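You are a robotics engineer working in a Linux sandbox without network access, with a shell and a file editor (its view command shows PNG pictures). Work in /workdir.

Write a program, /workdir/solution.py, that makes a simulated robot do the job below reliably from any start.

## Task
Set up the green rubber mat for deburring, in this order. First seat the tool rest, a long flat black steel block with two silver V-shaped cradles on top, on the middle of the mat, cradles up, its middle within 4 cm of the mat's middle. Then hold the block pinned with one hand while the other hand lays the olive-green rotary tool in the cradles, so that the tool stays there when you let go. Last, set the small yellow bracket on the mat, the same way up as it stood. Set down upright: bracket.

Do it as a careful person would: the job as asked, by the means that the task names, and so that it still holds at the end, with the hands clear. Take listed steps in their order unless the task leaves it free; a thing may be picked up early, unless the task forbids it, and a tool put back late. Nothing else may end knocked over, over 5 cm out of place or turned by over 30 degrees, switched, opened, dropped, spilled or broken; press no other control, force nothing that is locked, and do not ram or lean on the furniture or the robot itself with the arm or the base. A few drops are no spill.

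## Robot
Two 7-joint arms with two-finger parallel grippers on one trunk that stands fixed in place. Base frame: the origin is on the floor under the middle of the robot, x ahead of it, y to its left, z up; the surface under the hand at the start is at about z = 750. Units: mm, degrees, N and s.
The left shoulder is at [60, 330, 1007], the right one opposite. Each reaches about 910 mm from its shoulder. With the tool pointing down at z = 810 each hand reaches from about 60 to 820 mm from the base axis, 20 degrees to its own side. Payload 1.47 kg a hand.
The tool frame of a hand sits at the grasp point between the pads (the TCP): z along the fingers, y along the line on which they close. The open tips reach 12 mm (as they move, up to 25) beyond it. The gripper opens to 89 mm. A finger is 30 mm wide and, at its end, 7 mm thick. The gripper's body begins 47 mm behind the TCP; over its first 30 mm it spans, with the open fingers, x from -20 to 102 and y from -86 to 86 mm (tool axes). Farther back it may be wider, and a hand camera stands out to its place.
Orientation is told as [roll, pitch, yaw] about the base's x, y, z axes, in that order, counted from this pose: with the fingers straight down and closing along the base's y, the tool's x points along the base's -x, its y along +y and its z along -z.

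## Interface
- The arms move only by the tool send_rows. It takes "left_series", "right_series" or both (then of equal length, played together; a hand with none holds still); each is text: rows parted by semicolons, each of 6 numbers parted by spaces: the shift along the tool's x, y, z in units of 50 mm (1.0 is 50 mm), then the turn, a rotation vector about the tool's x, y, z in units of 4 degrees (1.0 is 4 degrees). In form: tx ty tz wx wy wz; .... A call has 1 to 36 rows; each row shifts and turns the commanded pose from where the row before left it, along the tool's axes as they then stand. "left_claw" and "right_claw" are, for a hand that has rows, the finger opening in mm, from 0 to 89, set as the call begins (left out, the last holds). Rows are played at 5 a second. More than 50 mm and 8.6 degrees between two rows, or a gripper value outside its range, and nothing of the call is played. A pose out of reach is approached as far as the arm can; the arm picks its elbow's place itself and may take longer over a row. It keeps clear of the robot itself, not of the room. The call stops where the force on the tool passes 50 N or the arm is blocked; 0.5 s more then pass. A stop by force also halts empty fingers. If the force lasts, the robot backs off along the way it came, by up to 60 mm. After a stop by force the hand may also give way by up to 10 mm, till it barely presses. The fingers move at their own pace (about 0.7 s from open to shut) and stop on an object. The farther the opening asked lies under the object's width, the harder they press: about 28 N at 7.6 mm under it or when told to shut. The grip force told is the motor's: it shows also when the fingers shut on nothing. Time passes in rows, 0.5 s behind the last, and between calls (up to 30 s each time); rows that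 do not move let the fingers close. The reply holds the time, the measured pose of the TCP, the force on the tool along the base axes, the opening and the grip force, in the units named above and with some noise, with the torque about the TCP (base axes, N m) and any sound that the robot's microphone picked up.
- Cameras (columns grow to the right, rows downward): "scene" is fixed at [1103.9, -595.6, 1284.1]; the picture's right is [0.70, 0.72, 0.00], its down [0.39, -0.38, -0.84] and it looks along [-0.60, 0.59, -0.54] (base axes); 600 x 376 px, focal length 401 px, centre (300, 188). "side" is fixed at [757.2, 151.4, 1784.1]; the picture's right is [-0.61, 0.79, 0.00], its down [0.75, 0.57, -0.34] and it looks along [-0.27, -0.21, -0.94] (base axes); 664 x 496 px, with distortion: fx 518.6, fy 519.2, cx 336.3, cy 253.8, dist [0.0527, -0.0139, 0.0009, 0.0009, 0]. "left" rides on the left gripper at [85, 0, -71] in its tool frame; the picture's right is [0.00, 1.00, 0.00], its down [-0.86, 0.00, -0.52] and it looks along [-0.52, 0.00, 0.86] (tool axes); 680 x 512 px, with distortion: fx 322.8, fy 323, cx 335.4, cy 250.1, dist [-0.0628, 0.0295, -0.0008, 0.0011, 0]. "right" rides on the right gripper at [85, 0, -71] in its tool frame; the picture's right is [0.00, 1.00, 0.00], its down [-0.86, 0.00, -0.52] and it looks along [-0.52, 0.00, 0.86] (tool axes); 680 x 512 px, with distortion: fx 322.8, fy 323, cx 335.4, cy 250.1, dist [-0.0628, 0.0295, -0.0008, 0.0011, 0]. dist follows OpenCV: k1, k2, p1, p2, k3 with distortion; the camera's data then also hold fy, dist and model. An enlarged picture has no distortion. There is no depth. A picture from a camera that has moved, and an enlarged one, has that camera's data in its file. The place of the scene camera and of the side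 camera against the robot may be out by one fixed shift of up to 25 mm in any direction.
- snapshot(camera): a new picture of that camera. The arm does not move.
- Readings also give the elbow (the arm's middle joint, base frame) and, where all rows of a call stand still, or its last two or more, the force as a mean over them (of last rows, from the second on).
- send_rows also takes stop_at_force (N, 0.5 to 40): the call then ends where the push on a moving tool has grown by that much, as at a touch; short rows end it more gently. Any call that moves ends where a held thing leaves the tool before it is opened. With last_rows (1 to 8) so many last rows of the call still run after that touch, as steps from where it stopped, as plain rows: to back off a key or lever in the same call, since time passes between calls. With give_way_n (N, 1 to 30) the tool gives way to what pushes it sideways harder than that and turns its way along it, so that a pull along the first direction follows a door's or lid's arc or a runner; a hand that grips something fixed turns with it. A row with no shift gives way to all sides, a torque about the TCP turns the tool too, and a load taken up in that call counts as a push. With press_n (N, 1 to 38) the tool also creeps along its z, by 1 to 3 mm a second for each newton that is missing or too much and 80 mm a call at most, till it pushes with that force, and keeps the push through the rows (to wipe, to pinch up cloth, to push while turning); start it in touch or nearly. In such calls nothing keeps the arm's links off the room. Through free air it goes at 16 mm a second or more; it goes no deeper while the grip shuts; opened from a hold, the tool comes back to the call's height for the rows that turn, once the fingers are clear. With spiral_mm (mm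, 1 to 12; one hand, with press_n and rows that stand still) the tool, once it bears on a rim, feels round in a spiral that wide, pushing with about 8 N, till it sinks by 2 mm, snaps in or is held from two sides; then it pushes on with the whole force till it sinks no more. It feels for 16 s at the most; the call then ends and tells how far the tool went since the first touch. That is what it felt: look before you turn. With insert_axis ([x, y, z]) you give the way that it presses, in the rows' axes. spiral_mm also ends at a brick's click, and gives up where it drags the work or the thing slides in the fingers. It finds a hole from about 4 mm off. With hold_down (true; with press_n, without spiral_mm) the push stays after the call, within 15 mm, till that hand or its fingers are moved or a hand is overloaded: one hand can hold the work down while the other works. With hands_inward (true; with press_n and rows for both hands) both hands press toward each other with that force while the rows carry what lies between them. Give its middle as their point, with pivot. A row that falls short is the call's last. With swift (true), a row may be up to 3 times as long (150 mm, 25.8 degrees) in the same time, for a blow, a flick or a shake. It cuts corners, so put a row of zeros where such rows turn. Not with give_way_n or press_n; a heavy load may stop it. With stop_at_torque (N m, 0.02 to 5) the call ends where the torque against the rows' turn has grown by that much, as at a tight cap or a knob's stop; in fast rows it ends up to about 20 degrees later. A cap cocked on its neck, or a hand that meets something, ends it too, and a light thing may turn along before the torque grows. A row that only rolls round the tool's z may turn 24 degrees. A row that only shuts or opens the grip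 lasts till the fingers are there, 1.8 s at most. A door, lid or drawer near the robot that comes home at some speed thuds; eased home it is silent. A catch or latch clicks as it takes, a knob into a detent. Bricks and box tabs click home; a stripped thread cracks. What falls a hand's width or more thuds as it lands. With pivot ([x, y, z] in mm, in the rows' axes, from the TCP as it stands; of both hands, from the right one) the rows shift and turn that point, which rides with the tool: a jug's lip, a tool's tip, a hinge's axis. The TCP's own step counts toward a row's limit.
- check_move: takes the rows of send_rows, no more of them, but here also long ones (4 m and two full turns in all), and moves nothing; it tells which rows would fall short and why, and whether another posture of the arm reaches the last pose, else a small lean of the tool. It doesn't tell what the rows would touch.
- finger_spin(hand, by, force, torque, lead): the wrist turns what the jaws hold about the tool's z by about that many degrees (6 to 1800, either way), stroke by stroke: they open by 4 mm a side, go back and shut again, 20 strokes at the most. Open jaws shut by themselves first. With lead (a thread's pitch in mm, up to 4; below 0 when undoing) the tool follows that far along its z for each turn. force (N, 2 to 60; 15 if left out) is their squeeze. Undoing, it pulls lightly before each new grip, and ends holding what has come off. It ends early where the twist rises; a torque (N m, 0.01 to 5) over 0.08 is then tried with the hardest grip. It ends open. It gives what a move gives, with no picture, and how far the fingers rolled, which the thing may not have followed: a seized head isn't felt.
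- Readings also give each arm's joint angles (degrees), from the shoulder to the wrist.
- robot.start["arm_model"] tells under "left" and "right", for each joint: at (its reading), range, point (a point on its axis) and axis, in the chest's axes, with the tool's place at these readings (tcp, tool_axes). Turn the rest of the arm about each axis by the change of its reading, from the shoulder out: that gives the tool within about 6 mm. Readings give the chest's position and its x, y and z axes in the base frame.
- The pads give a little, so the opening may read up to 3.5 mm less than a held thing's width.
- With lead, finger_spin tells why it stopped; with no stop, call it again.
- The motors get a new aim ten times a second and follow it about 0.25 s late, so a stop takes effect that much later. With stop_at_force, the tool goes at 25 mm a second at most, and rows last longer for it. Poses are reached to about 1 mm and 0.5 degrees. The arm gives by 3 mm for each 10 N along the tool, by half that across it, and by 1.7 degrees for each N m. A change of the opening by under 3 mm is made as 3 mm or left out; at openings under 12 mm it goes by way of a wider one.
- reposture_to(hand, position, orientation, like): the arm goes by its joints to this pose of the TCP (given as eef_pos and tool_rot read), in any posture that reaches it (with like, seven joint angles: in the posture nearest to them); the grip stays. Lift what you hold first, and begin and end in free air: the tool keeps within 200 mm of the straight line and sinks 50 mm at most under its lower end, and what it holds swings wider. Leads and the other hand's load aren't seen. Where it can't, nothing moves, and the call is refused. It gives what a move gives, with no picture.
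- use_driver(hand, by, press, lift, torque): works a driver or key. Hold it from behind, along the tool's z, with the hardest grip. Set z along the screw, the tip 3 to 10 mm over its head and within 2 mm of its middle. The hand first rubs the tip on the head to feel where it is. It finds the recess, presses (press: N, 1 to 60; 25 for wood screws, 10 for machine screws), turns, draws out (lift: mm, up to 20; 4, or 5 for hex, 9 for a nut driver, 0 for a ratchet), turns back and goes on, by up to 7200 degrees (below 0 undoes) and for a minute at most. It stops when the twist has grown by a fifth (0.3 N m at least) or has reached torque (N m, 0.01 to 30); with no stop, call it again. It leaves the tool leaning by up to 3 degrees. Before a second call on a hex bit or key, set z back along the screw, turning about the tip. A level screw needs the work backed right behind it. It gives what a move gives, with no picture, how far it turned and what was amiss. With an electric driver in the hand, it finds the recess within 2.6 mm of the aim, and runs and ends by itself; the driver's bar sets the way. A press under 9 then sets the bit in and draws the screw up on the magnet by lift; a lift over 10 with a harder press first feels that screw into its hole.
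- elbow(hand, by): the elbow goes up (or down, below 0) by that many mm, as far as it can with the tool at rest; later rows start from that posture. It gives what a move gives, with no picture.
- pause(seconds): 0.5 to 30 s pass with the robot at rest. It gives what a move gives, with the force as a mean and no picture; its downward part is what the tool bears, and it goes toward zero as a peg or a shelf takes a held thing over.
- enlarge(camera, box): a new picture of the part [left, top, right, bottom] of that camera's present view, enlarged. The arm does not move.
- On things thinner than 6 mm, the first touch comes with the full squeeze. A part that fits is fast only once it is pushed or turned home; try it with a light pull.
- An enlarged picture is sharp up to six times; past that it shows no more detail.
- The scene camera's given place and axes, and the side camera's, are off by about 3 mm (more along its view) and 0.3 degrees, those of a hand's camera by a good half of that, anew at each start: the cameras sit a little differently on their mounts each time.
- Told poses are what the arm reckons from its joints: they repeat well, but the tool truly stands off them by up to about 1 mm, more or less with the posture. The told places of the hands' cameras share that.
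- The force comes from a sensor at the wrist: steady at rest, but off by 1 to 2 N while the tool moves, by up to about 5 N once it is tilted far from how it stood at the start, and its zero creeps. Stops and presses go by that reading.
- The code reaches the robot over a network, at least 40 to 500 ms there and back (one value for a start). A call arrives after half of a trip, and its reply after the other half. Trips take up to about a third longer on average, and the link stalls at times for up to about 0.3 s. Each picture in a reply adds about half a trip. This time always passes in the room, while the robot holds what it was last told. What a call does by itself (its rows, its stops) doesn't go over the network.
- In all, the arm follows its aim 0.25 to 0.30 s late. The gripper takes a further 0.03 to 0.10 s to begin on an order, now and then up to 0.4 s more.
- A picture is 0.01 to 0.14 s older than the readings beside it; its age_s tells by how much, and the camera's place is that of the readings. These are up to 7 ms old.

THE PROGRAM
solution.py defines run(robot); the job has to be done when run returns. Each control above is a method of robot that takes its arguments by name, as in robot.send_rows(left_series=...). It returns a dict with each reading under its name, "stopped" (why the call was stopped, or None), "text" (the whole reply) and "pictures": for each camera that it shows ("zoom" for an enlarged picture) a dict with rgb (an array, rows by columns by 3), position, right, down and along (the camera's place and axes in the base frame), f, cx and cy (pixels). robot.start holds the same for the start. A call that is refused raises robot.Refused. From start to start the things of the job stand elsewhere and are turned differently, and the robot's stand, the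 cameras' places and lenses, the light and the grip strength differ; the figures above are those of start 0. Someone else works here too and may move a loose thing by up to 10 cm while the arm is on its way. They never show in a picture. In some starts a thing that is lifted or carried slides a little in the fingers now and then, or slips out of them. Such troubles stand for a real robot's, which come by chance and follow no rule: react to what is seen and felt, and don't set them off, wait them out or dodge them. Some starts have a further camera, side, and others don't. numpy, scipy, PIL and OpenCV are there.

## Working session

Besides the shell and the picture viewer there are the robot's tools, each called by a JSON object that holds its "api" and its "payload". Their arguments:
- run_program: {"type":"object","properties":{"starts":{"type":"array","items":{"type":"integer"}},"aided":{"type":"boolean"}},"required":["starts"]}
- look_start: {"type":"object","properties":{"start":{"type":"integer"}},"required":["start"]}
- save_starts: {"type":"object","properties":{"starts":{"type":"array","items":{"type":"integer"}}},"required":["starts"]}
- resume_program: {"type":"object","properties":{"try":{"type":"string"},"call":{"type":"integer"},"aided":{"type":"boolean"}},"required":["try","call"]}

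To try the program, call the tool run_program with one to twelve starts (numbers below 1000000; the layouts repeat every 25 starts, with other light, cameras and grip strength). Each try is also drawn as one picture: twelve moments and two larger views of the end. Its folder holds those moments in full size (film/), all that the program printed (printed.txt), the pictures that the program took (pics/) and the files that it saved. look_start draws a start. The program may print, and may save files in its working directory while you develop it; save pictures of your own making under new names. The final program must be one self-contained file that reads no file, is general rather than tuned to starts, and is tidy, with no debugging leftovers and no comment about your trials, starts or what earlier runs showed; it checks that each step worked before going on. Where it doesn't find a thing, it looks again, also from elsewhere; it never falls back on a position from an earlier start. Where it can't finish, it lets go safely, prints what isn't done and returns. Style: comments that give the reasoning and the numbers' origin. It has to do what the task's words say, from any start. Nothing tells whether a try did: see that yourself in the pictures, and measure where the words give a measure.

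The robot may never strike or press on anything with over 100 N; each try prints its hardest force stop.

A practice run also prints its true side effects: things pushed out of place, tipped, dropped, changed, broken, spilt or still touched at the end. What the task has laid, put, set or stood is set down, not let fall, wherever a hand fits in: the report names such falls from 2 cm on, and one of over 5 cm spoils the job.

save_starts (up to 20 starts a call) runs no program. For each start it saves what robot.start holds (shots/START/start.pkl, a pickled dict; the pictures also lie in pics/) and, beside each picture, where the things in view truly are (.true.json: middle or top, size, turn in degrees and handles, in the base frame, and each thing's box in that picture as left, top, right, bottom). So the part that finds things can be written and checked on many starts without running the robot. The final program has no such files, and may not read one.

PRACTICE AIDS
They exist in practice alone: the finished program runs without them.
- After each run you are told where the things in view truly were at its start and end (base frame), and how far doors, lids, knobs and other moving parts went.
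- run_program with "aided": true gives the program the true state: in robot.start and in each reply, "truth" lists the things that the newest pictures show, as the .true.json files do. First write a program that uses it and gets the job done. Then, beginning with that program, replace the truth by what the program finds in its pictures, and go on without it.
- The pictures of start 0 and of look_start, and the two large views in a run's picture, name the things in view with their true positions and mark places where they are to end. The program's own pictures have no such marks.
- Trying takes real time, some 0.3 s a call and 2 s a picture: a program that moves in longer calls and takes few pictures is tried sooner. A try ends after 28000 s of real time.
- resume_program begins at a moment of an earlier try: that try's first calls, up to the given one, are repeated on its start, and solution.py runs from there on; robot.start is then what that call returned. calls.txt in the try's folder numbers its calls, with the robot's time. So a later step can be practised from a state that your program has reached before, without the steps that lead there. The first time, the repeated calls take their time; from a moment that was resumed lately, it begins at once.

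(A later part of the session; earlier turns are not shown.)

```bash
cd /workdir && cat src/c_hand.py src/z_dev.py
```

```text
# ------------------------------------------------------------------------------------- hands

class Setback(Exception):
    """A step went wrong in a way that calls for letting go, a fresh look and another attempt."""


# Where and how a hand takes a thing: the pads' place along the thing's x, the fingertips' height
# over its origin, the hand's heading against the thing's (0 or 180), the hand's tilt, the
# opening on the way in, and the width that the fingers should then find.
Grip = namedtuple("Grip", "x tip_height turn lean opening width")


def hand_on(pose, grip):
    """The pose of a hand that has this grip on a thing in this pose."""
    lean, side = np.radians(grip.lean), np.cos(np.radians(grip.turn))
    # A leaning finger's lowest point is a corner, half its width (15.5) off its middle line,
    # and the part of the pad that grips lies about 15 beyond the TCP.
    up = grip.tip_height + tip_length(grip.width) * np.cos(lean) + 15.5 * abs(np.sin(lean))
    tcp = place([grip.x - side * 15 * np.sin(lean), 0, up], pose)
    return np.r_[tcp, pose[3] + grip.turn, grip.lean + side * pose[4]]


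def held_by(hand, grip):
    """The pose of a thing that a hand in this pose has in this grip."""
    pose = np.r_[0, 0, 0, hand[3] - grip.turn, (hand[4] - grip.lean) * np.cos(np.radians(grip.turn))]
    pose[:3] = hand[:3] - hand_on(pose, grip)[:3]
    return pose


def steps(path, length, angle):
    """The poses along a path, after its first, at most so far and so many degrees apart."""
    for a, b in zip(path, path[1:]):
        count = int(max(np.linalg.norm(b[:3] - a[:3]) / length, np.linalg.norm(b[3:] - a[3:]) / angle)) + 1
        yield from np.linspace(a, b, count + 1)[1:]


class Hand:
    """One arm: its readings, its reach and its moves."""

    def __init__(self, robot, side, readings):
        self.robot, self.side, self.readings = robot, side, readings
        sign = 1 if side == "left" else -1
        self.shoulder = np.array([60, 330 * sign, 1007])
        # The last joint is mid-range when the camera points away from the shoulder, so headings
        # are counted within half a turn of that and never sweep through the joint's stop.
        self.facing = -35 * sign
        self.holding = False

    def read(self, name):
        return np.array(self.readings[f"{self.side}_{name}"], float)

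    @property
    def pose(self):
        _, pitch, yaw = self.read("tool_rot")
        return self.unwound(np.r_[self.read("eef_pos"), yaw + 180, pitch])

    @property
    def opening(self):
        return int(round(float(self.read("grip_width"))))

    def unwound(self, pose):
        return np.r_[pose[:3], wrap(pose[3], self.facing), pose[4]]

    def spare_reach(self, pose):
        """From the arm model: the wrist's centre is 246.7 behind the TCP and 76 beside the tool's
        axis, and gets up to 649 from the shoulder."""
        x, y, z = local(self.shoulder, pose)
        return 649 - np.hypot(np.hypot(x, y) - 76, z - 246.7)

    def reaches(self, pose):
        return self.spare_reach(pose) > 2 and abs(wrap(pose[3] - self.facing)) <= 150

    def send(self, rows, opening=None, **options):
        """Play rows, 36 a call. True if they ended at a touch that was asked for."""
        for first in range(0, len(rows), 36):
            options[f"{self.side}_series"] = "; ".join(
                " ".join(f"{value:.4f}" for value in row) for row in rows[first:first + 36])
            if opening is not None:
                options[f"{self.side}_claw"] = opening
            reply = self.robot.send_rows(**options)
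            self.readings.update(reply)
            if reply["stopped"] and "as much as was asked" in reply["stopped"]:
                return True
            if reply["stopped"]:
                raise Setback(reply["stopped"])
        return False

    def move(self, path, step=45, **options):
        """Follow the poses from where the hand is, `step` mm a row. True if it ended at a touch."""
        position = self.read("eef_pos")
        frame = Rotation.from_euler("xyz", self.read("tool_rot"), degrees=True).as_matrix() @ np.diag([-1, 1, -1])
        rows = []
        for pose in steps([self.pose] + [self.unwound(pose) for pose in path], step, 7.5):
            turned = axes(pose) @ TOOL_AXES
            rows.append(np.r_[frame.T @ (pose[:3] - position) / 50,
                              Rotation.from_matrix(frame.T @ turned).as_rotvec(degrees=True) / 4])
            position, frame = pose[:3], turned
        return self.send(rows, **options)

    def go(self, *path, **options):
        """Follow the poses and make sure of the last: a long turning move may end a little short."""
        def error():
            return np.linalg.norm(self.pose - self.unwound(path[-1]))

        self.move(path, **options)
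        if error() > 2:
            self.move(path[-1:], step=20)
        if error() > 6:
            raise Setback(f"the {self.side} hand fell short of its aim")

    def set_opening(self, opening):
        self.send([np.zeros(6)], opening)

    def pause(self, seconds):
        self.readings.update(self.robot.pause(seconds=seconds))

    def feel_down(self, expected_z, slack):
        """Go down till something pushes back with 4 N, at most `slack` under the expected height.
        The force reading jumps by up to 2 N in motion, so an early touch has to come twice."""
        goal, touch = self.pose, np.inf
        goal[2] = expected_z - slack
        while self.move([goal], stop_at_force=4):
            if self.pose[2] < expected_z + 3 or touch - self.pose[2] < 1.5:
                return True
            touch = self.pose[2]
        return False

    def check_hold(self, grip):
        """The fingers must stand at the thing's width and press. When their force has gone, a
        second shows whether they catch the thing again or close on nothing."""
        if self.read("gripper_force") < 8:
            self.pause(1)
        if abs(self.opening - grip.width) > 2:
            raise Setback(f"the {self.side} fingers stand at {self.opening} mm, not {grip.width}")

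    def release(self):
        """Open by 10 a side and rise clear of what was held."""
        self.set_opening(min(self.opening + 20, 89))
        self.holding = False
        self.go(moved(self.pose, up=HOVER), step=25)


# ---- development harness (not part of the final program)
import builtins, pickle, time, traceback
np.set_printoptions(suppress=True, precision=1, linewidth=170)
_LOG = open('log.txt', 'w'); _PICS = []; _S = {}
def log(*a): builtins.print(*a, file=_LOG, flush=True)
def print(*a):
    t = ' '.join(map(str, a)); log('PRINT', t); builtins.print(t[:90])
def _tp(thing):
    n = {'mat': 'green craft mat', 'tool rest': 'iron rest', 'rotary tool': 'rotary tool', 'bracket': 'rough bracket'}[thing.name]
    t = [t for t in _S.get('truth') or [] if t['name'] == n and 'centre' in t]
    if not t: return None
    t = t[0]; c = t['centre']
    if thing is MAT: return np.array([c[0], c[1], 750, t['yaw'] + (90 if t['size'][0] > 400 else 0), 0.])
    if thing is REST: return np.array([c[0], c[1], c[2] - 24, t['yaw'] + 90, t['tilt']])
    if thing is TOOL: return moved(np.array([*c, t['yaw'] + 90, t['tilt']]), 11)
    return np.array([c[0], c[1], c[2] - 21, t['yaw'], t['tilt']])
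class _Proxy:
    def __init__(s, r): s._r = r; s.start = r.start; s.Refused = r.Refused; s.n = 0; _S['truth'] = r.start.get('truth')
    def __getattr__(s, name):
        def call(**k):
            o = getattr(s._r, name)(**k); s.n += 1
            if name == 'snapshot':
                _S['truth'] = o.get('truth'); p = dict(o['pictures'][k['camera']]); p['truth'] = o.get('truth'); p['cam'] = k['camera']; p['call'] = s.n
                R_ = _S['job'].readings; p['keys'] = list(o); p['hands'] = {h: (R_[h + '_eef_pos'], R_[h + '_tool_rot'], R_[h + '_grip_width']) for h in ('left', 'right')}
                p['at'] = {t.name: q.copy() for t, q in _S['job'].at.items()}
                p['rgb'] = cv2.imencode('.png', p['rgb'])[1]; _PICS.append(p); log('  #%d pic%d %s t=%.1f' % (s.n, len(_PICS) - 1, k['camera'], o.get('t', -1)))
            elif name == 'send_rows':
                h = 'left' if 'left_series' in k else 'right'; g = lambda n: np.array(o[h + '_' + n])
                log('  #%d %s t=%.1f rows%d' % (s.n, h[0].upper(), o['t'], k[h + '_series'].count(';') + 1), g('eef_pos'), g('tool_rot'), 'F', g('wrist_force'), 'w', g('grip_width'), g('gripper_force'),
                    'E', g('elbow').round().astype(int).tolist(), 'J', g('joint angles').round().astype(int).tolist(), 'TOUCH' if 'as much as' in (o['stopped'] or '') and 'arm' not in o['stopped'] else o['text'].split('chest axes')[1].split(']]')[1].strip()[:200].replace('\n', ' '))
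            return o
        return call
def _wrap(name):
    f = getattr(Job, name)
    def g(self, *a, **k):
        _S['job'] = self; t0 = time.process_time()
        if name in ('seat_rest', 'lay_tool', 'set_bracket', 'pin', 'shift_tool', 'overview', 'survey'): log(name.upper())
        if name == 'take': log(' TAKE', a[1].name, tuple(a[2]))
        r = f(self, *a, **k); dt = time.process_time() - t0
        if name in ('recognise', 'tool_in_hand'):
            th = a[1] if name == 'recognise' else TOOL; tp = _tp(th)
            e = '' if r is None or tp is None else ('err', np.r_[local(r[:3], np.r_[tp[:4], 0]), wrap(r[3] - tp[3])], 'truetilt', tp[4])
            ra = {k: round(float(v), 2) for k, v in a[0].rate(th, r if r is not None else tp).items() if k != 'any'} if name == 'recognise' and (r is not None or tp is not None) else ''
            if name == 'tool_in_hand': x = held_by(self.left.pose, a[0]); ra = ('slide', np.r_[local(r[:3], x), r[4]])
            log('   SEE', th.name, r, *e, ra, '%.1fs' % dt); _PICS and _PICS[-1].setdefault('fits', []).append((th.name, r))
        if name == 'route' and (r is None or len(r) > 1 or dt > 1): log('   ROUTE', r, '%.1fs' % dt)
        if name == 'choose' and (r is None or dt > 1): log('   CHOOSE', r, '%.1fs' % dt)
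        return r
    setattr(Job, name, g)
for _n in ('seat_rest', 'lay_tool', 'set_bracket', 'pin', 'shift_tool', 'overview', 'survey', 'take', 'recognise', 'tool_in_hand', 'route', 'choose'): _wrap(_n)
_run = run
_adv = Job.advance
def _a(self):
    _S['n'] = _S.get('n', 0) + 1
    if _S['n'] > 18: raise RuntimeError('too many rounds')
    return _adv(self)
Job.advance = _a
def run(robot):
    try: _run(_Proxy(robot))
    except Exception: log(traceback.format_exc()); builtins.print('EXCEPTION', traceback.format_exc()[-300:])
    finally:
        m = _S['job'].map
        pickle.dump(dict(pics=_PICS, map=m and vars(m), bench=_S['job'].bench_colours), open('pics.pkl', 'wb'))
```

```bash
cd /workdir && cat src/d_job.py
```

```text
# --------------------------------------------------------------------------------------- job

HOVER = 58          # a hand this far over its grip clears the tallest thing, a cradle (48), by 10
LIFT = 16           # things are carried just clear of the mat and of leads, so a slip is harmless
PIN_FORCE = 12      # N; about twice the rest's weight, and three times the touch that lays the tool

# The rest is taken across its plate, between the cradles, with the fingertips at the bench.
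REST_GRIPS = [Grip(x, 0.3, turn, 0, opening, 60) for opening in (80, 72) for x in (0, -12, 12) for turn in (0, 180)]
# The tool is taken by its sides at its centre of weight, clear of the switch on top. The hand
# leans toward the tool's tip, which leaves room for the pinning hand behind the tool's rear.
LAYING_GRIPS = [Grip(-3, -16, 0, 30, opening, 36) for opening in (60, 50)]
# A tool that lies awkwardly is taken in any way that fits, and first put down in a better place.
SHIFTING_GRIPS = [Grip(x, tips, turn, lean, opening, 36) for tips in (-16, -5) for x in (-3, -18, 12)
                  for opening in (56, 48) for lean in (15, 0, 30) for turn in (0, 180)]
# The bracket is taken across its width, or by its gusset where there is no room beside it.
BRACKET_GRIPS = [Grip(x, tips, turn, lean, opening, width) for lean in (0, 20)
                 for x, tips, opening, width in ((-6, 2, 50, 30), (-6, 2, 44, 30), (4, 7.5, 20, 4))
                 for turn in (0, 180)]


def seat_on(rest):
    """The tool's pose in the cradles: midway between them, its axis 60 over the mat."""
    return moved(rest, ahead=np.mean(CRADLES), up=60)


def pin_on(rest):
    """The pose in which shut fingers bear on the rest's free end, 9 from its edge. They lean
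    away from the cradles, and are turned a little so that the wrist stays in the arm's reach."""
    pose = np.r_[place([76, 0, 8], rest), rest[3] - 22, -30]
    pose[:3] -= axes(pose) @ [15.5, 0, -tip_length(0)]
    return pose


def viewing(point, heading, lean, distance):
    """The hand pose whose camera has the point in the middle of its picture, at that distance."""
    pose = np.r_[point[:3], heading, lean]
    pose[:3] -= axes(pose) @ (np.array([85, 0, 71]) + distance * np.array([-0.52, 0, -0.86]))
    return pose


def apart(a, b):
    return np.linalg.norm(a[:2] - b[:2])


class Job:
    def __init__(self, robot):
        self.robot = robot
        self.readings = dict(robot.start)
        self.left, self.right = (Hand(robot, side, self.readings) for side in ("left", "right"))
        self.bench_colours = {}     # for each camera
        self.map = None
        self.at = {}                # each thing's pose as last seen
        self.unsure = set()         # things that may no longer be there
        self.failures = Counter()   # of each grip
        self.pinned = False
        self.bracket_was_last = False

    # ---------------------------------------------------------------- seeing

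    def view(self, camera, picture=None):
        if picture is None:
            reply = self.robot.snapshot(camera=camera)
            self.readings.update(reply)
            picture = reply["pictures"][camera]
        view = View(picture)
        for hand in (self.left, self.right):
            view.hide(hand_body(hand.opening), hand.pose, 0 if hand.holding else 4)
        if self.map is None or camera not in self.bench_colours:    # wide views show it best
            self.bench_colours[camera] = view.bench_colour()
        view.classify(self.bench_colours[camera])
        return view

    def on_mat(self, pose, margin=0):
        return (abs(local(pose[:3], self.at[MAT])[:2]) < np.array(MAT.footprint) / 2 - margin).all()

    def lying(self, thing, pose):
        """The pose, brought level and down onto the mat or the bench."""
        support = MAT_Z if thing is not MAT and self.on_mat(pose) else BENCH_Z
        return np.r_[pose[:2], support + thing.origin_height, pose[3], 0]

    def settle(self, view, thing, guess):
        """The best pose near the guess, and its score. Only the rest can hold a tool aloft."""
        pose, score = view.fit(thing, self.lying(thing, guess))
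        if thing is TOOL and REST in self.at and apart(guess, self.at[REST]) < 170:
            aloft, better = max((view.fit(TOOL, first, [0, 1, 2, 3, 4]) for first in (guess, pose)),
                                key=lambda fit: fit[1])
            if aloft[2] > pose[2] + 7 and REST.gap(self.at[REST], place(TOOL.skin, aloft)) < 10:
                return aloft, better
        return pose, score

    def recognise(self, view, thing):
        """The thing's pose in this view, or None. Where it was last seen, part of it will do."""
        guesses = [(self.at[thing], 0.35)] if thing in self.at else []
        turns = {MAT: [0], BRACKET: range(0, 360, 60)}.get(thing, [0, 180])
        for rough in view.candidates(thing, 4):
            # What stands behind the mat or far to its sides is not part of this work place.
            if thing is MAT or (rough[0] < self.at[MAT][0] + 230 and abs(rough[1] - self.at[MAT][1]) < 520):
                guesses += [(rough + [0, 0, 0, turn, 0], 0.5 if thing is MAT else 0.75) for turn in turns]
        fits = [(*self.settle(view, thing, guess), in_sight) for guess, in_sight in guesses]
        for pose, _, in_sight in sorted(fits, key=lambda fit: -fit[1]):
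            if view.shows(thing, pose, in_sight):
                return pose
        return None

    def has_left(self, view, thing):
        """Whether the thing's place is in plain sight and the thing is not within 10 mm of it."""
        if view.rate(thing, self.at[thing])["in sight"] < 0.9:
            return False
        pose, _ = view.fit(thing, self.at[thing])
        return apart(pose, self.at[thing]) > 10 or not view.shows(thing, pose, 0.5)

    def study(self, view, *wanted):
        """Measure the wanted things, and any other that has left its place. True if all the
        wanted ones were found. Things come in the order in which they can hide one another."""
        self.unsure.update(wanted)
        for thing in (TOOL, BRACKET, REST, MAT):
            if thing in wanted or (thing in self.at and self.has_left(view, thing)):
                pose = self.recognise(view, thing)
                if pose is None:
                    self.unsure.add(thing)
                    continue
                self.at[thing] = pose
                self.unsure.discard(thing)
            if thing in self.at and thing not in self.unsure and thing is not MAT:
                view.hide(thing, self.at[thing], 3)
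        return self.unsure.isdisjoint(wanted)

    def look(self, hand, *wanted):
        return self.study(self.view(hand.side), *wanted)

    def wide_views(self, hand):
        """Poses 300 over the bench that take in the work place, the hand's own side first."""
        x, y = self.at[MAT][:2] if MAT in self.at else (650, 0)
        sides = (220, 380, 0) if hand is self.left else (-170, 0)
        return [np.array([x + ahead, y + side, BENCH_Z + 300, heading, lean])
                for ahead, heading, lean in ((-270, 180, 0), (-180, hand.facing, 30), (-330, 0, 30)) for side in sides]

    def find(self, hand, thing):
        """Look for the thing from where the hand is, then from above, then from far and wide."""
        if self.look(hand, thing):
            return
        above = [viewing(self.at[thing], hand.facing + turn, 25, 270) for turn in (0, 60)] if thing in self.at else []
        for pose in above + self.wide_views(hand):
            if hand.reaches(pose) and self.route(hand, pose, 89):
                self.travel(hand, pose, 89)
                if self.look(hand, thing):
                    return
        raise Setback(f"the {thing.name} is not to be seen")

    def survey(self):
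        """Find the mat; then find the things, and map the bench, in a wide view from each hand."""
        if not any(self.study(self.view(camera, self.robot.start["pictures"][camera]), MAT)
                   for camera in ("left", "right", "scene")):
            self.find(self.left, MAT)
        views = []
        for hand, wanted in ((self.right, (MAT, REST)), (self.left, (MAT, TOOL, BRACKET))):
            self.travel(hand, self.wide_views(hand)[0], 89)
            views.append(self.view(hand.side))
            self.study(views[-1], *wanted)
        for hand, thing in ((self.right, REST), (self.left, TOOL), (self.left, BRACKET)):
            if thing not in self.at:
                self.find(hand, thing)
        for view, thing in product(views, (REST, TOOL, BRACKET)):
            view.hide(thing, self.at[thing], 9)     # wide enough for their shadows and for errors
        self.map = BenchMap(views, self.at[MAT])

    # ---------------------------------------------------------------- planning

    def obstacles(self, hand, but=None, clutter=True):
        """Points on the other hand and its forearm, on the things, and on the bench's clutter."""
        other = self.right if hand is self.left else self.left
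        forearm = np.linspace(place([0, 0, 247], other.pose), other.read("elbow"), 12)
        points = [place(hand_body(other.opening).skin[::3], other.pose),
                  *(forearm + corner for corner in box(*[(-32, 32)] * 3))]
        points += [place(thing.skin, pose) for thing, pose in self.at.items() if thing not in (MAT, but)]
        return np.vstack(points + ([self.map.clutter] if clutter and self.map else []))

    def gap(self, thing, other):
        return thing.gap(self.at[thing], place(other.skin, self.at[other]), 100)

    @staticmethod
    def room(pose, opening, points, load=None):
        """The gap between the points and a hand in this pose, with its load (thing, grip)."""
        points = points[(abs(local(points, pose) - [0, 0, 125]) < [170, 140, 215]).all(axis=1)]
        gap = hand_body(opening).gap(pose, points)
        if load:
            gap = min(gap, load[0].gap(held_by(pose, load[1]), points))
        return gap

    def route(self, hand, goal, opening, load=None):
        """The cheapest path to the goal, or None. It may be direct, bend once, or go high.
        The cost is its length, plus a toll wherever it passes nearer than 25 to something."""
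        start, goal = hand.pose, hand.unwound(goal)
        points = self.obstacles(hand, load and load[0])
        high = max(start[2], goal[2]) + (65 if load else 40)
        bends = [(start[0], goal[1]), (goal[0], start[1])]
        bends += [(start[:2] + goal[:2]) / 2 + shift for shift in product((-120, -60, 0, 60, 120), repeat=2)]
        options = []
        for a, b, surcharge in ((start, goal, 0), (np.r_[start[:2], high, start[3:]], np.r_[goal[:2], high, goal[3:]],
                                                   800 if load else 100)):
            options.append((surcharge + apart(a, b), [a, b]))
            for bend, share in product(bends, (0, 0.5, 1)):
                if not load or bend[0] >= min(a[0], b[0]):      # a load stays over the bench
                    via = np.r_[bend, (a + share * (b - a))[2:]]
                    options.append((surcharge + 30 + apart(a, via) + apart(via, b), [a, via, b]))
        best, lowest = None, np.inf
        for cost, path in sorted(options, key=lambda option: option[0]):
            for pose in steps(path, 15, 7):
                if cost >= lowest:
                    break
                gap = self.room(pose, opening, points, load)
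                cost += 0.2 * max(25 - gap, 0) ** 2 if gap > 2 and hand.spare_reach(pose) > 0 else np.inf
            if cost < lowest:
                best, lowest = path, cost
        if best:
            return best[1:] if best[0] is start else best + [goal]
        return None

    def choose(self, hand, thing, grips, goals):
        """The best grip that has room and reach, and the first goal that goes with it; or None.
        Clutter is only roughly known, so it is left to the sense of touch if it blocks all."""
        def rank(grip):
            pick, put = (wrap(pose[3] + grip.turn, hand.facing) for pose in (self.at[thing], goals[0]))
            return self.failures[grip], grips.index(grip._replace(turn=0)), abs(pick - hand.pose[3]) + 2 * abs(put - pick)

        for clutter, needed in ((True, 10), (True, 7), (False, 7), (False, 3)):
            points = self.obstacles(hand, thing, clutter)
            for grip in sorted(grips, key=rank):
                pick = hand_on(self.at[thing], grip)
                if needed < 7 and grips is LAYING_GRIPS or not hand.reaches(pick):
                    continue
                if min(self.room(moved(pick, up=up), grip.opening, points) for up in (0, HOVER)) < needed:
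                    continue
                for goal in goals:
                    put = hand_on(goal, grip)
                    if hand.reaches(put) and self.room(put, grip.width + 20, points, (thing, grip)) > 12:
                        return grip, goal
        return None

    def rest_reach(self, rest):
        """The least reach that either arm has to spare for the work on a rest in this pose."""
        return min(self.right.spare_reach(pin_on(rest)),
                   self.left.spare_reach(hand_on(seat_on(rest), LAYING_GRIPS[0])))

    def rest_goal(self):
        """The mat's middle, or up to 25 nearer where the arms need that. The rest lies almost
        across the bench with its free end to the right, so each arm comes from its own side."""
        goals = [np.r_[self.at[MAT][:2] + shift, MAT_Z, heading, 0]
                 for shift in ((0, 0), (-8, 0), (-14, 0), (-20, 0), (-23, -9)) for heading in (-68, -60)]
        return max(goals, key=lambda goal: min(12, self.rest_reach(goal) - 5,
                                               self.right.spare_reach(hand_on(goal, REST_GRIPS[0]))))

    def places(self, thing, spots, headings):
        """Poses for the thing on these spots, the nearest first."""
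        spots = sorted(spots, key=lambda spot: apart(spot, self.at[thing]))
        return [self.lying(thing, np.r_[spot, BENCH_Z, heading, 0]) for spot in spots for heading in headings]

    # ---------------------------------------------------------------- handling

    def travel(self, hand, goal, opening):
        path = self.route(hand, goal, max(opening, hand.opening))
        if path is None:
            raise Setback(f"the {hand.side} hand has no free way")
        hand.go(*path, opening=opening)

    def park(self, hand):
        """Wait high up by the mat's front corner, out of the other arm's way."""
        side = 330 if hand is self.left else -200
        heading = np.clip(hand.pose[3], hand.facing - 90, hand.facing + 90)
        self.travel(hand, np.r_[self.at[MAT][:2] + (-280, side), BENCH_Z + 280, heading, 0], hand.opening)

    def approach(self, hand, thing, grips, goals):
        """Hover over the grip, looking again till the thing is seen to lie right below."""
        for looks in range(6):
            choice = self.choose(hand, thing, grips, goals)
            if choice is None:
                raise Setback(f"there is no room to take the {thing.name}")
            hover = moved(hand_on(self.at[thing], choice[0]), up=HOVER)
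            if looks and np.linalg.norm(hand.unwound(hover) - hand.pose) < 10:
                return choice
            self.failures[choice[0]] += 1       # stays counted if the arm can't get there
            self.travel(hand, hover, choice[0].opening)
            self.failures[choice[0]] -= 1
            self.find(hand, thing)
        raise Setback(f"the {thing.name} does not stay in one place")

    def take(self, hand, thing, grip):
        """Go down from the hover, grip and lift."""
        pick = hand_on(self.at[thing], grip)
        hand.go(moved(pick, up=HOVER), opening=grip.opening)
        self.unsure.add(thing)
        self.failures[grip] += 1                # stays counted if the fingers don't get hold
        if thing is REST:
            # Its plate is thin, so feel for the bench; then allow for the tips' arc as they close.
            arc = tip_length(grip.width) - tip_length(grip.opening) + grip.tip_height
            touched = hand.feel_down(pick[2] - arc, 5)
            if not touched or hand.pose[2] + arc > pick[2] + 4:
                raise Setback("the fingers did not find the bench beside the tool rest")
            hand.go(moved(hand.pose, up=arc))
        elif hand.feel_down(pick[2], 0) and hand.pose[2] > pick[2] + 6:
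            raise Setback(f"something is in the way beside the {thing.name}")
        hand.holding = True
        hand.set_opening(0)
        hand.check_hold(grip)
        self.failures[grip] -= 1
        hand.go(moved(hand.pose, up=LIFT), step=10)
        hand.check_hold(grip)

    def bring(self, hand, thing, grips, goals):
        """Take the thing and carry it to just over one of the goals. Gives the grip and the goal."""
        grip, goal = self.approach(hand, thing, grips, goals)
        self.take(hand, thing, grip)
        path = self.route(hand, moved(hand_on(goal, grip), up=LIFT), grip.width, (thing, grip))
        if path is None:
            raise Setback(f"there is no free way for the {thing.name}")
        hand.go(*path, step=25)
        hand.check_hold(grip)
        return grip, goal

    def shift(self, hand, thing, grips, goals):
        """Take the thing, set it down at one of the goals and see how it stands there."""
        grip, goal = self.bring(hand, thing, grips, goals)
        hand.feel_down(hand_on(goal, grip)[2], 7)
        hand.release()
        self.at[thing] = goal
        self.find(hand, thing)

    def let_go(self, hand):
        """After a setback: set down what is still in the fingers, and rise from the bench."""
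        if hand.holding:
            hand.pause(1)                       # fingers that lost their hold are still closing
            if hand.opening > 1:
                hand.feel_down(BENCH_Z + 20, 5)
                hand.release()
            hand.holding = False
        if hand.pose[2] < BENCH_Z + 80 and not (self.pinned and hand is self.right):
            hand.go(moved(hand.pose, up=HOVER), step=25)

    # ---------------------------------------------------------------- the three steps

    def rest_is_seated(self):
        """The task allows 40 from the mat's middle; 8 of that are left for errors of sight."""
        rest = self.at[REST]
        workable = abs(wrap(rest[3] + 65)) < 15 and self.rest_reach(rest) > 4
        return apart(rest, self.at[MAT]) < 32 and (workable or self.tool_is_laid())

    def tool_is_laid(self):
        """The body is 110 long and the cradles span 91, so it may lie 9 off along them."""
        seat, tool = seat_on(self.at[REST]), self.at[TOOL]
        return (abs(np.r_[local(tool[:3], seat), wrap(tool[3] - seat[3]), tool[4]]) < [9, 6, 10, 5, 8]).all()

    def bracket_is_set(self):
        return self.bracket_was_last and self.on_mat(self.at[BRACKET], 28)

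    def seat_rest(self):
        self.unpin()
        if self.gap(REST, TOOL) < 5:
            self.shift_tool()
        self.park(self.left)
        self.shift(self.right, REST, REST_GRIPS, [self.rest_goal()])

    def pin(self):
        """Press the rest down with the right hand, then measure it with the left hand's camera,
        which will also see the tool: that camera's errors then cancel when the two are matched."""
        pose = pin_on(self.at[REST])
        self.travel(self.right, moved(pose, ahead=35, up=70), 0)
        self.right.go(moved(pose, up=12), step=25)
        self.unsure.add(REST)
        if not self.right.feel_down(pose[2], 5) or abs(self.right.pose[2] - pose[2]) > 4:
            raise Setback("the pinning fingers missed the tool rest's plate")
        self.pinned = True
        self.press()
        self.overview()
        rest = self.at[REST]
        self.travel(self.left, viewing(moved(rest, ahead=-18, up=28), rest[3], 30, 200), 89)
        if not self.look(self.left, REST) or apart(pin_on(self.at[REST]), self.right.pose) > 9:
            self.unpin()
            raise Setback("the tool rest is not where it was pinned")

    def press(self):
        down = (axes(self.right.pose) @ TOOL_AXES).T @ [0, 0, -1]
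        self.right.send(np.zeros((5, 6)), press_n=PIN_FORCE, hold_down=True, insert_axis=down.tolist())
        if self.right.read("wrist_force")[2] < PIN_FORCE / 2:
            self.unpin()
            raise Setback("the tool rest does not bear the pinning hand")

    def unpin(self):
        """Draw the fingers off along their own line, which leads away from the tool."""
        if self.pinned:
            self.pinned = False
            self.right.go(moved(self.right.pose, ahead=40, up=70), step=20)
        self.park(self.right)

    def overview(self):
        """Look over the whole mat, in case it or anything on it has been moved."""
        self.travel(self.left, np.r_[self.at[MAT][:2] + (-190, 130), BENCH_Z + 260, -35, 30], 89)
        self.look(self.left, MAT)

    def shift_tool(self):
        """Put the tool down on the mat's front left quarter, turned so that it is easy to take."""
        spots = [self.at[MAT][:2] + shift for shift in product((-130, -90), (110, 150))]
        self.shift(self.left, TOOL, SHIFTING_GRIPS, self.places(TOOL, spots, (-40, -90, 20)))

    def tool_in_hand(self, grip):
        """The held tool's pose as the camera sees it, since it may slide or tip in the fingers."""
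        expected = held_by(self.left.pose, grip)
        view = self.view("left")
        pose, _ = view.fit(TOOL, expected, [0, 1, 2, 4])
        slide = np.r_[local(pose[:3], expected), pose[4]]
        if view.rate(TOOL, pose)["olive"] < 0.1 or (abs(slide) > [14, 7, 12, 11]).any():
            raise Setback("the rotary tool has slid too far in the fingers")
        return pose

    def lay_tool(self):
        left, seat = self.left, seat_on(self.at[REST])
        beside = sorted((self.lying(TOOL, moved(seat, left=side)) for side in (-105, 105)),
                        key=lambda pose: apart(pose, self.at[TOOL]))
        if not self.choose(left, TOOL, LAYING_GRIPS, beside):
            if self.gap(BRACKET, TOOL) < 50 or self.on_mat(self.at[BRACKET]):
                spots = [spot for spot in self.map.spots(self.map.bench, 40) if apart(spot, self.at[TOOL]) > 130]
                self.shift(left, BRACKET, BRACKET_GRIPS, self.places(BRACKET, spots, [self.at[BRACKET][3]]))
            else:
                self.unpin()
                self.shift_tool()
            return
        if not self.pinned:
            self.pin()
            return
        grip, _ = self.bring(left, TOOL, LAYING_GRIPS, beside)
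        # Cross the cradles' tips, 6 over the seated tool's underside, with 15 to spare.
        tool = self.tool_in_hand(grip)
        over = left.pose + np.r_[seat[:3] - tool[:3], 0, 0]
        over[2] += 21 + 55 * abs(np.sin(np.radians(tool[4])))
        left.go(np.r_[left.pose[:2], over[2:]], over, step=25)
        left.check_hold(grip)
        tool = self.tool_in_hand(grip)
        if apart(tool, seat) > 1.5:
            left.go(left.pose + np.r_[seat[:2] - tool[:2], 0, 0, 0])
        if self.right.read("wrist_force")[2] < PIN_FORCE / 2:
            self.press()
        left.feel_down(left.pose[2] + seat[2] - tool[2] + 4, 12)
        left.release()
        self.at[TOOL] = seat
        self.find(left, TOOL)
        if self.tool_is_laid():
            self.unpin()
            self.find(left, TOOL)

    def set_bracket(self):
        self.unpin()
        spots = [spot for spot in self.map.spots(self.map.mat, 45) if self.on_mat(np.r_[spot, MAT_Z], 50)]
        self.shift(self.left, BRACKET, BRACKET_GRIPS, self.places(BRACKET, spots, [self.at[BRACKET][3]]))
        self.bracket_was_last = True

    def open_steps(self):
        """The steps that are not done, as far as the pictures have shown, in the task's order."""
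        steps_left = [("seat the tool rest", self.seat_rest, (REST,), self.rest_is_seated),
                      ("lay the rotary tool", self.lay_tool, (REST, TOOL), self.tool_is_laid),
                      ("set the bracket", self.set_bracket, (BRACKET,), self.bracket_is_set)]
        return [(name, step) for name, step, things, is_done in steps_left
                if self.map is None or self.unsure.intersection(things) or not is_done()]

    def advance(self):
        """Do the next thing that is needed. True once a last look has found all done."""
        if self.map is None:
            self.survey()
        for thing in (TOOL, BRACKET, REST):
            if thing in self.unsure:
                self.find(self.right if thing is REST and not self.pinned else self.left, thing)
        if self.open_steps():
            self.bracket_was_last = False
            self.open_steps()[0][1]()
            return False
        self.unpin()
        self.overview()
        return not self.open_steps()


def run(robot):
    job = Job(robot)
    for _ in range(40):     # an untroubled job takes five rounds; the others are for setbacks
        try:
            for hand in (job.left, job.right):
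                job.let_go(hand)
            if job.advance():
                print("Done: the rest is seated, the tool lies in its cradles and the bracket stands on the mat.")
                return
        except (Setback, robot.Refused) as setback:
            print(f"Setback: {setback}")
    for ending in (lambda: job.let_go(job.left), job.unpin, lambda: job.let_go(job.right)):
        try:
            ending()
        except (Setback, robot.Refused) as setback:
            print(f"Setback: {setback}")
    print("Not done:", ", ".join(name for name, _ in job.open_steps()))
```

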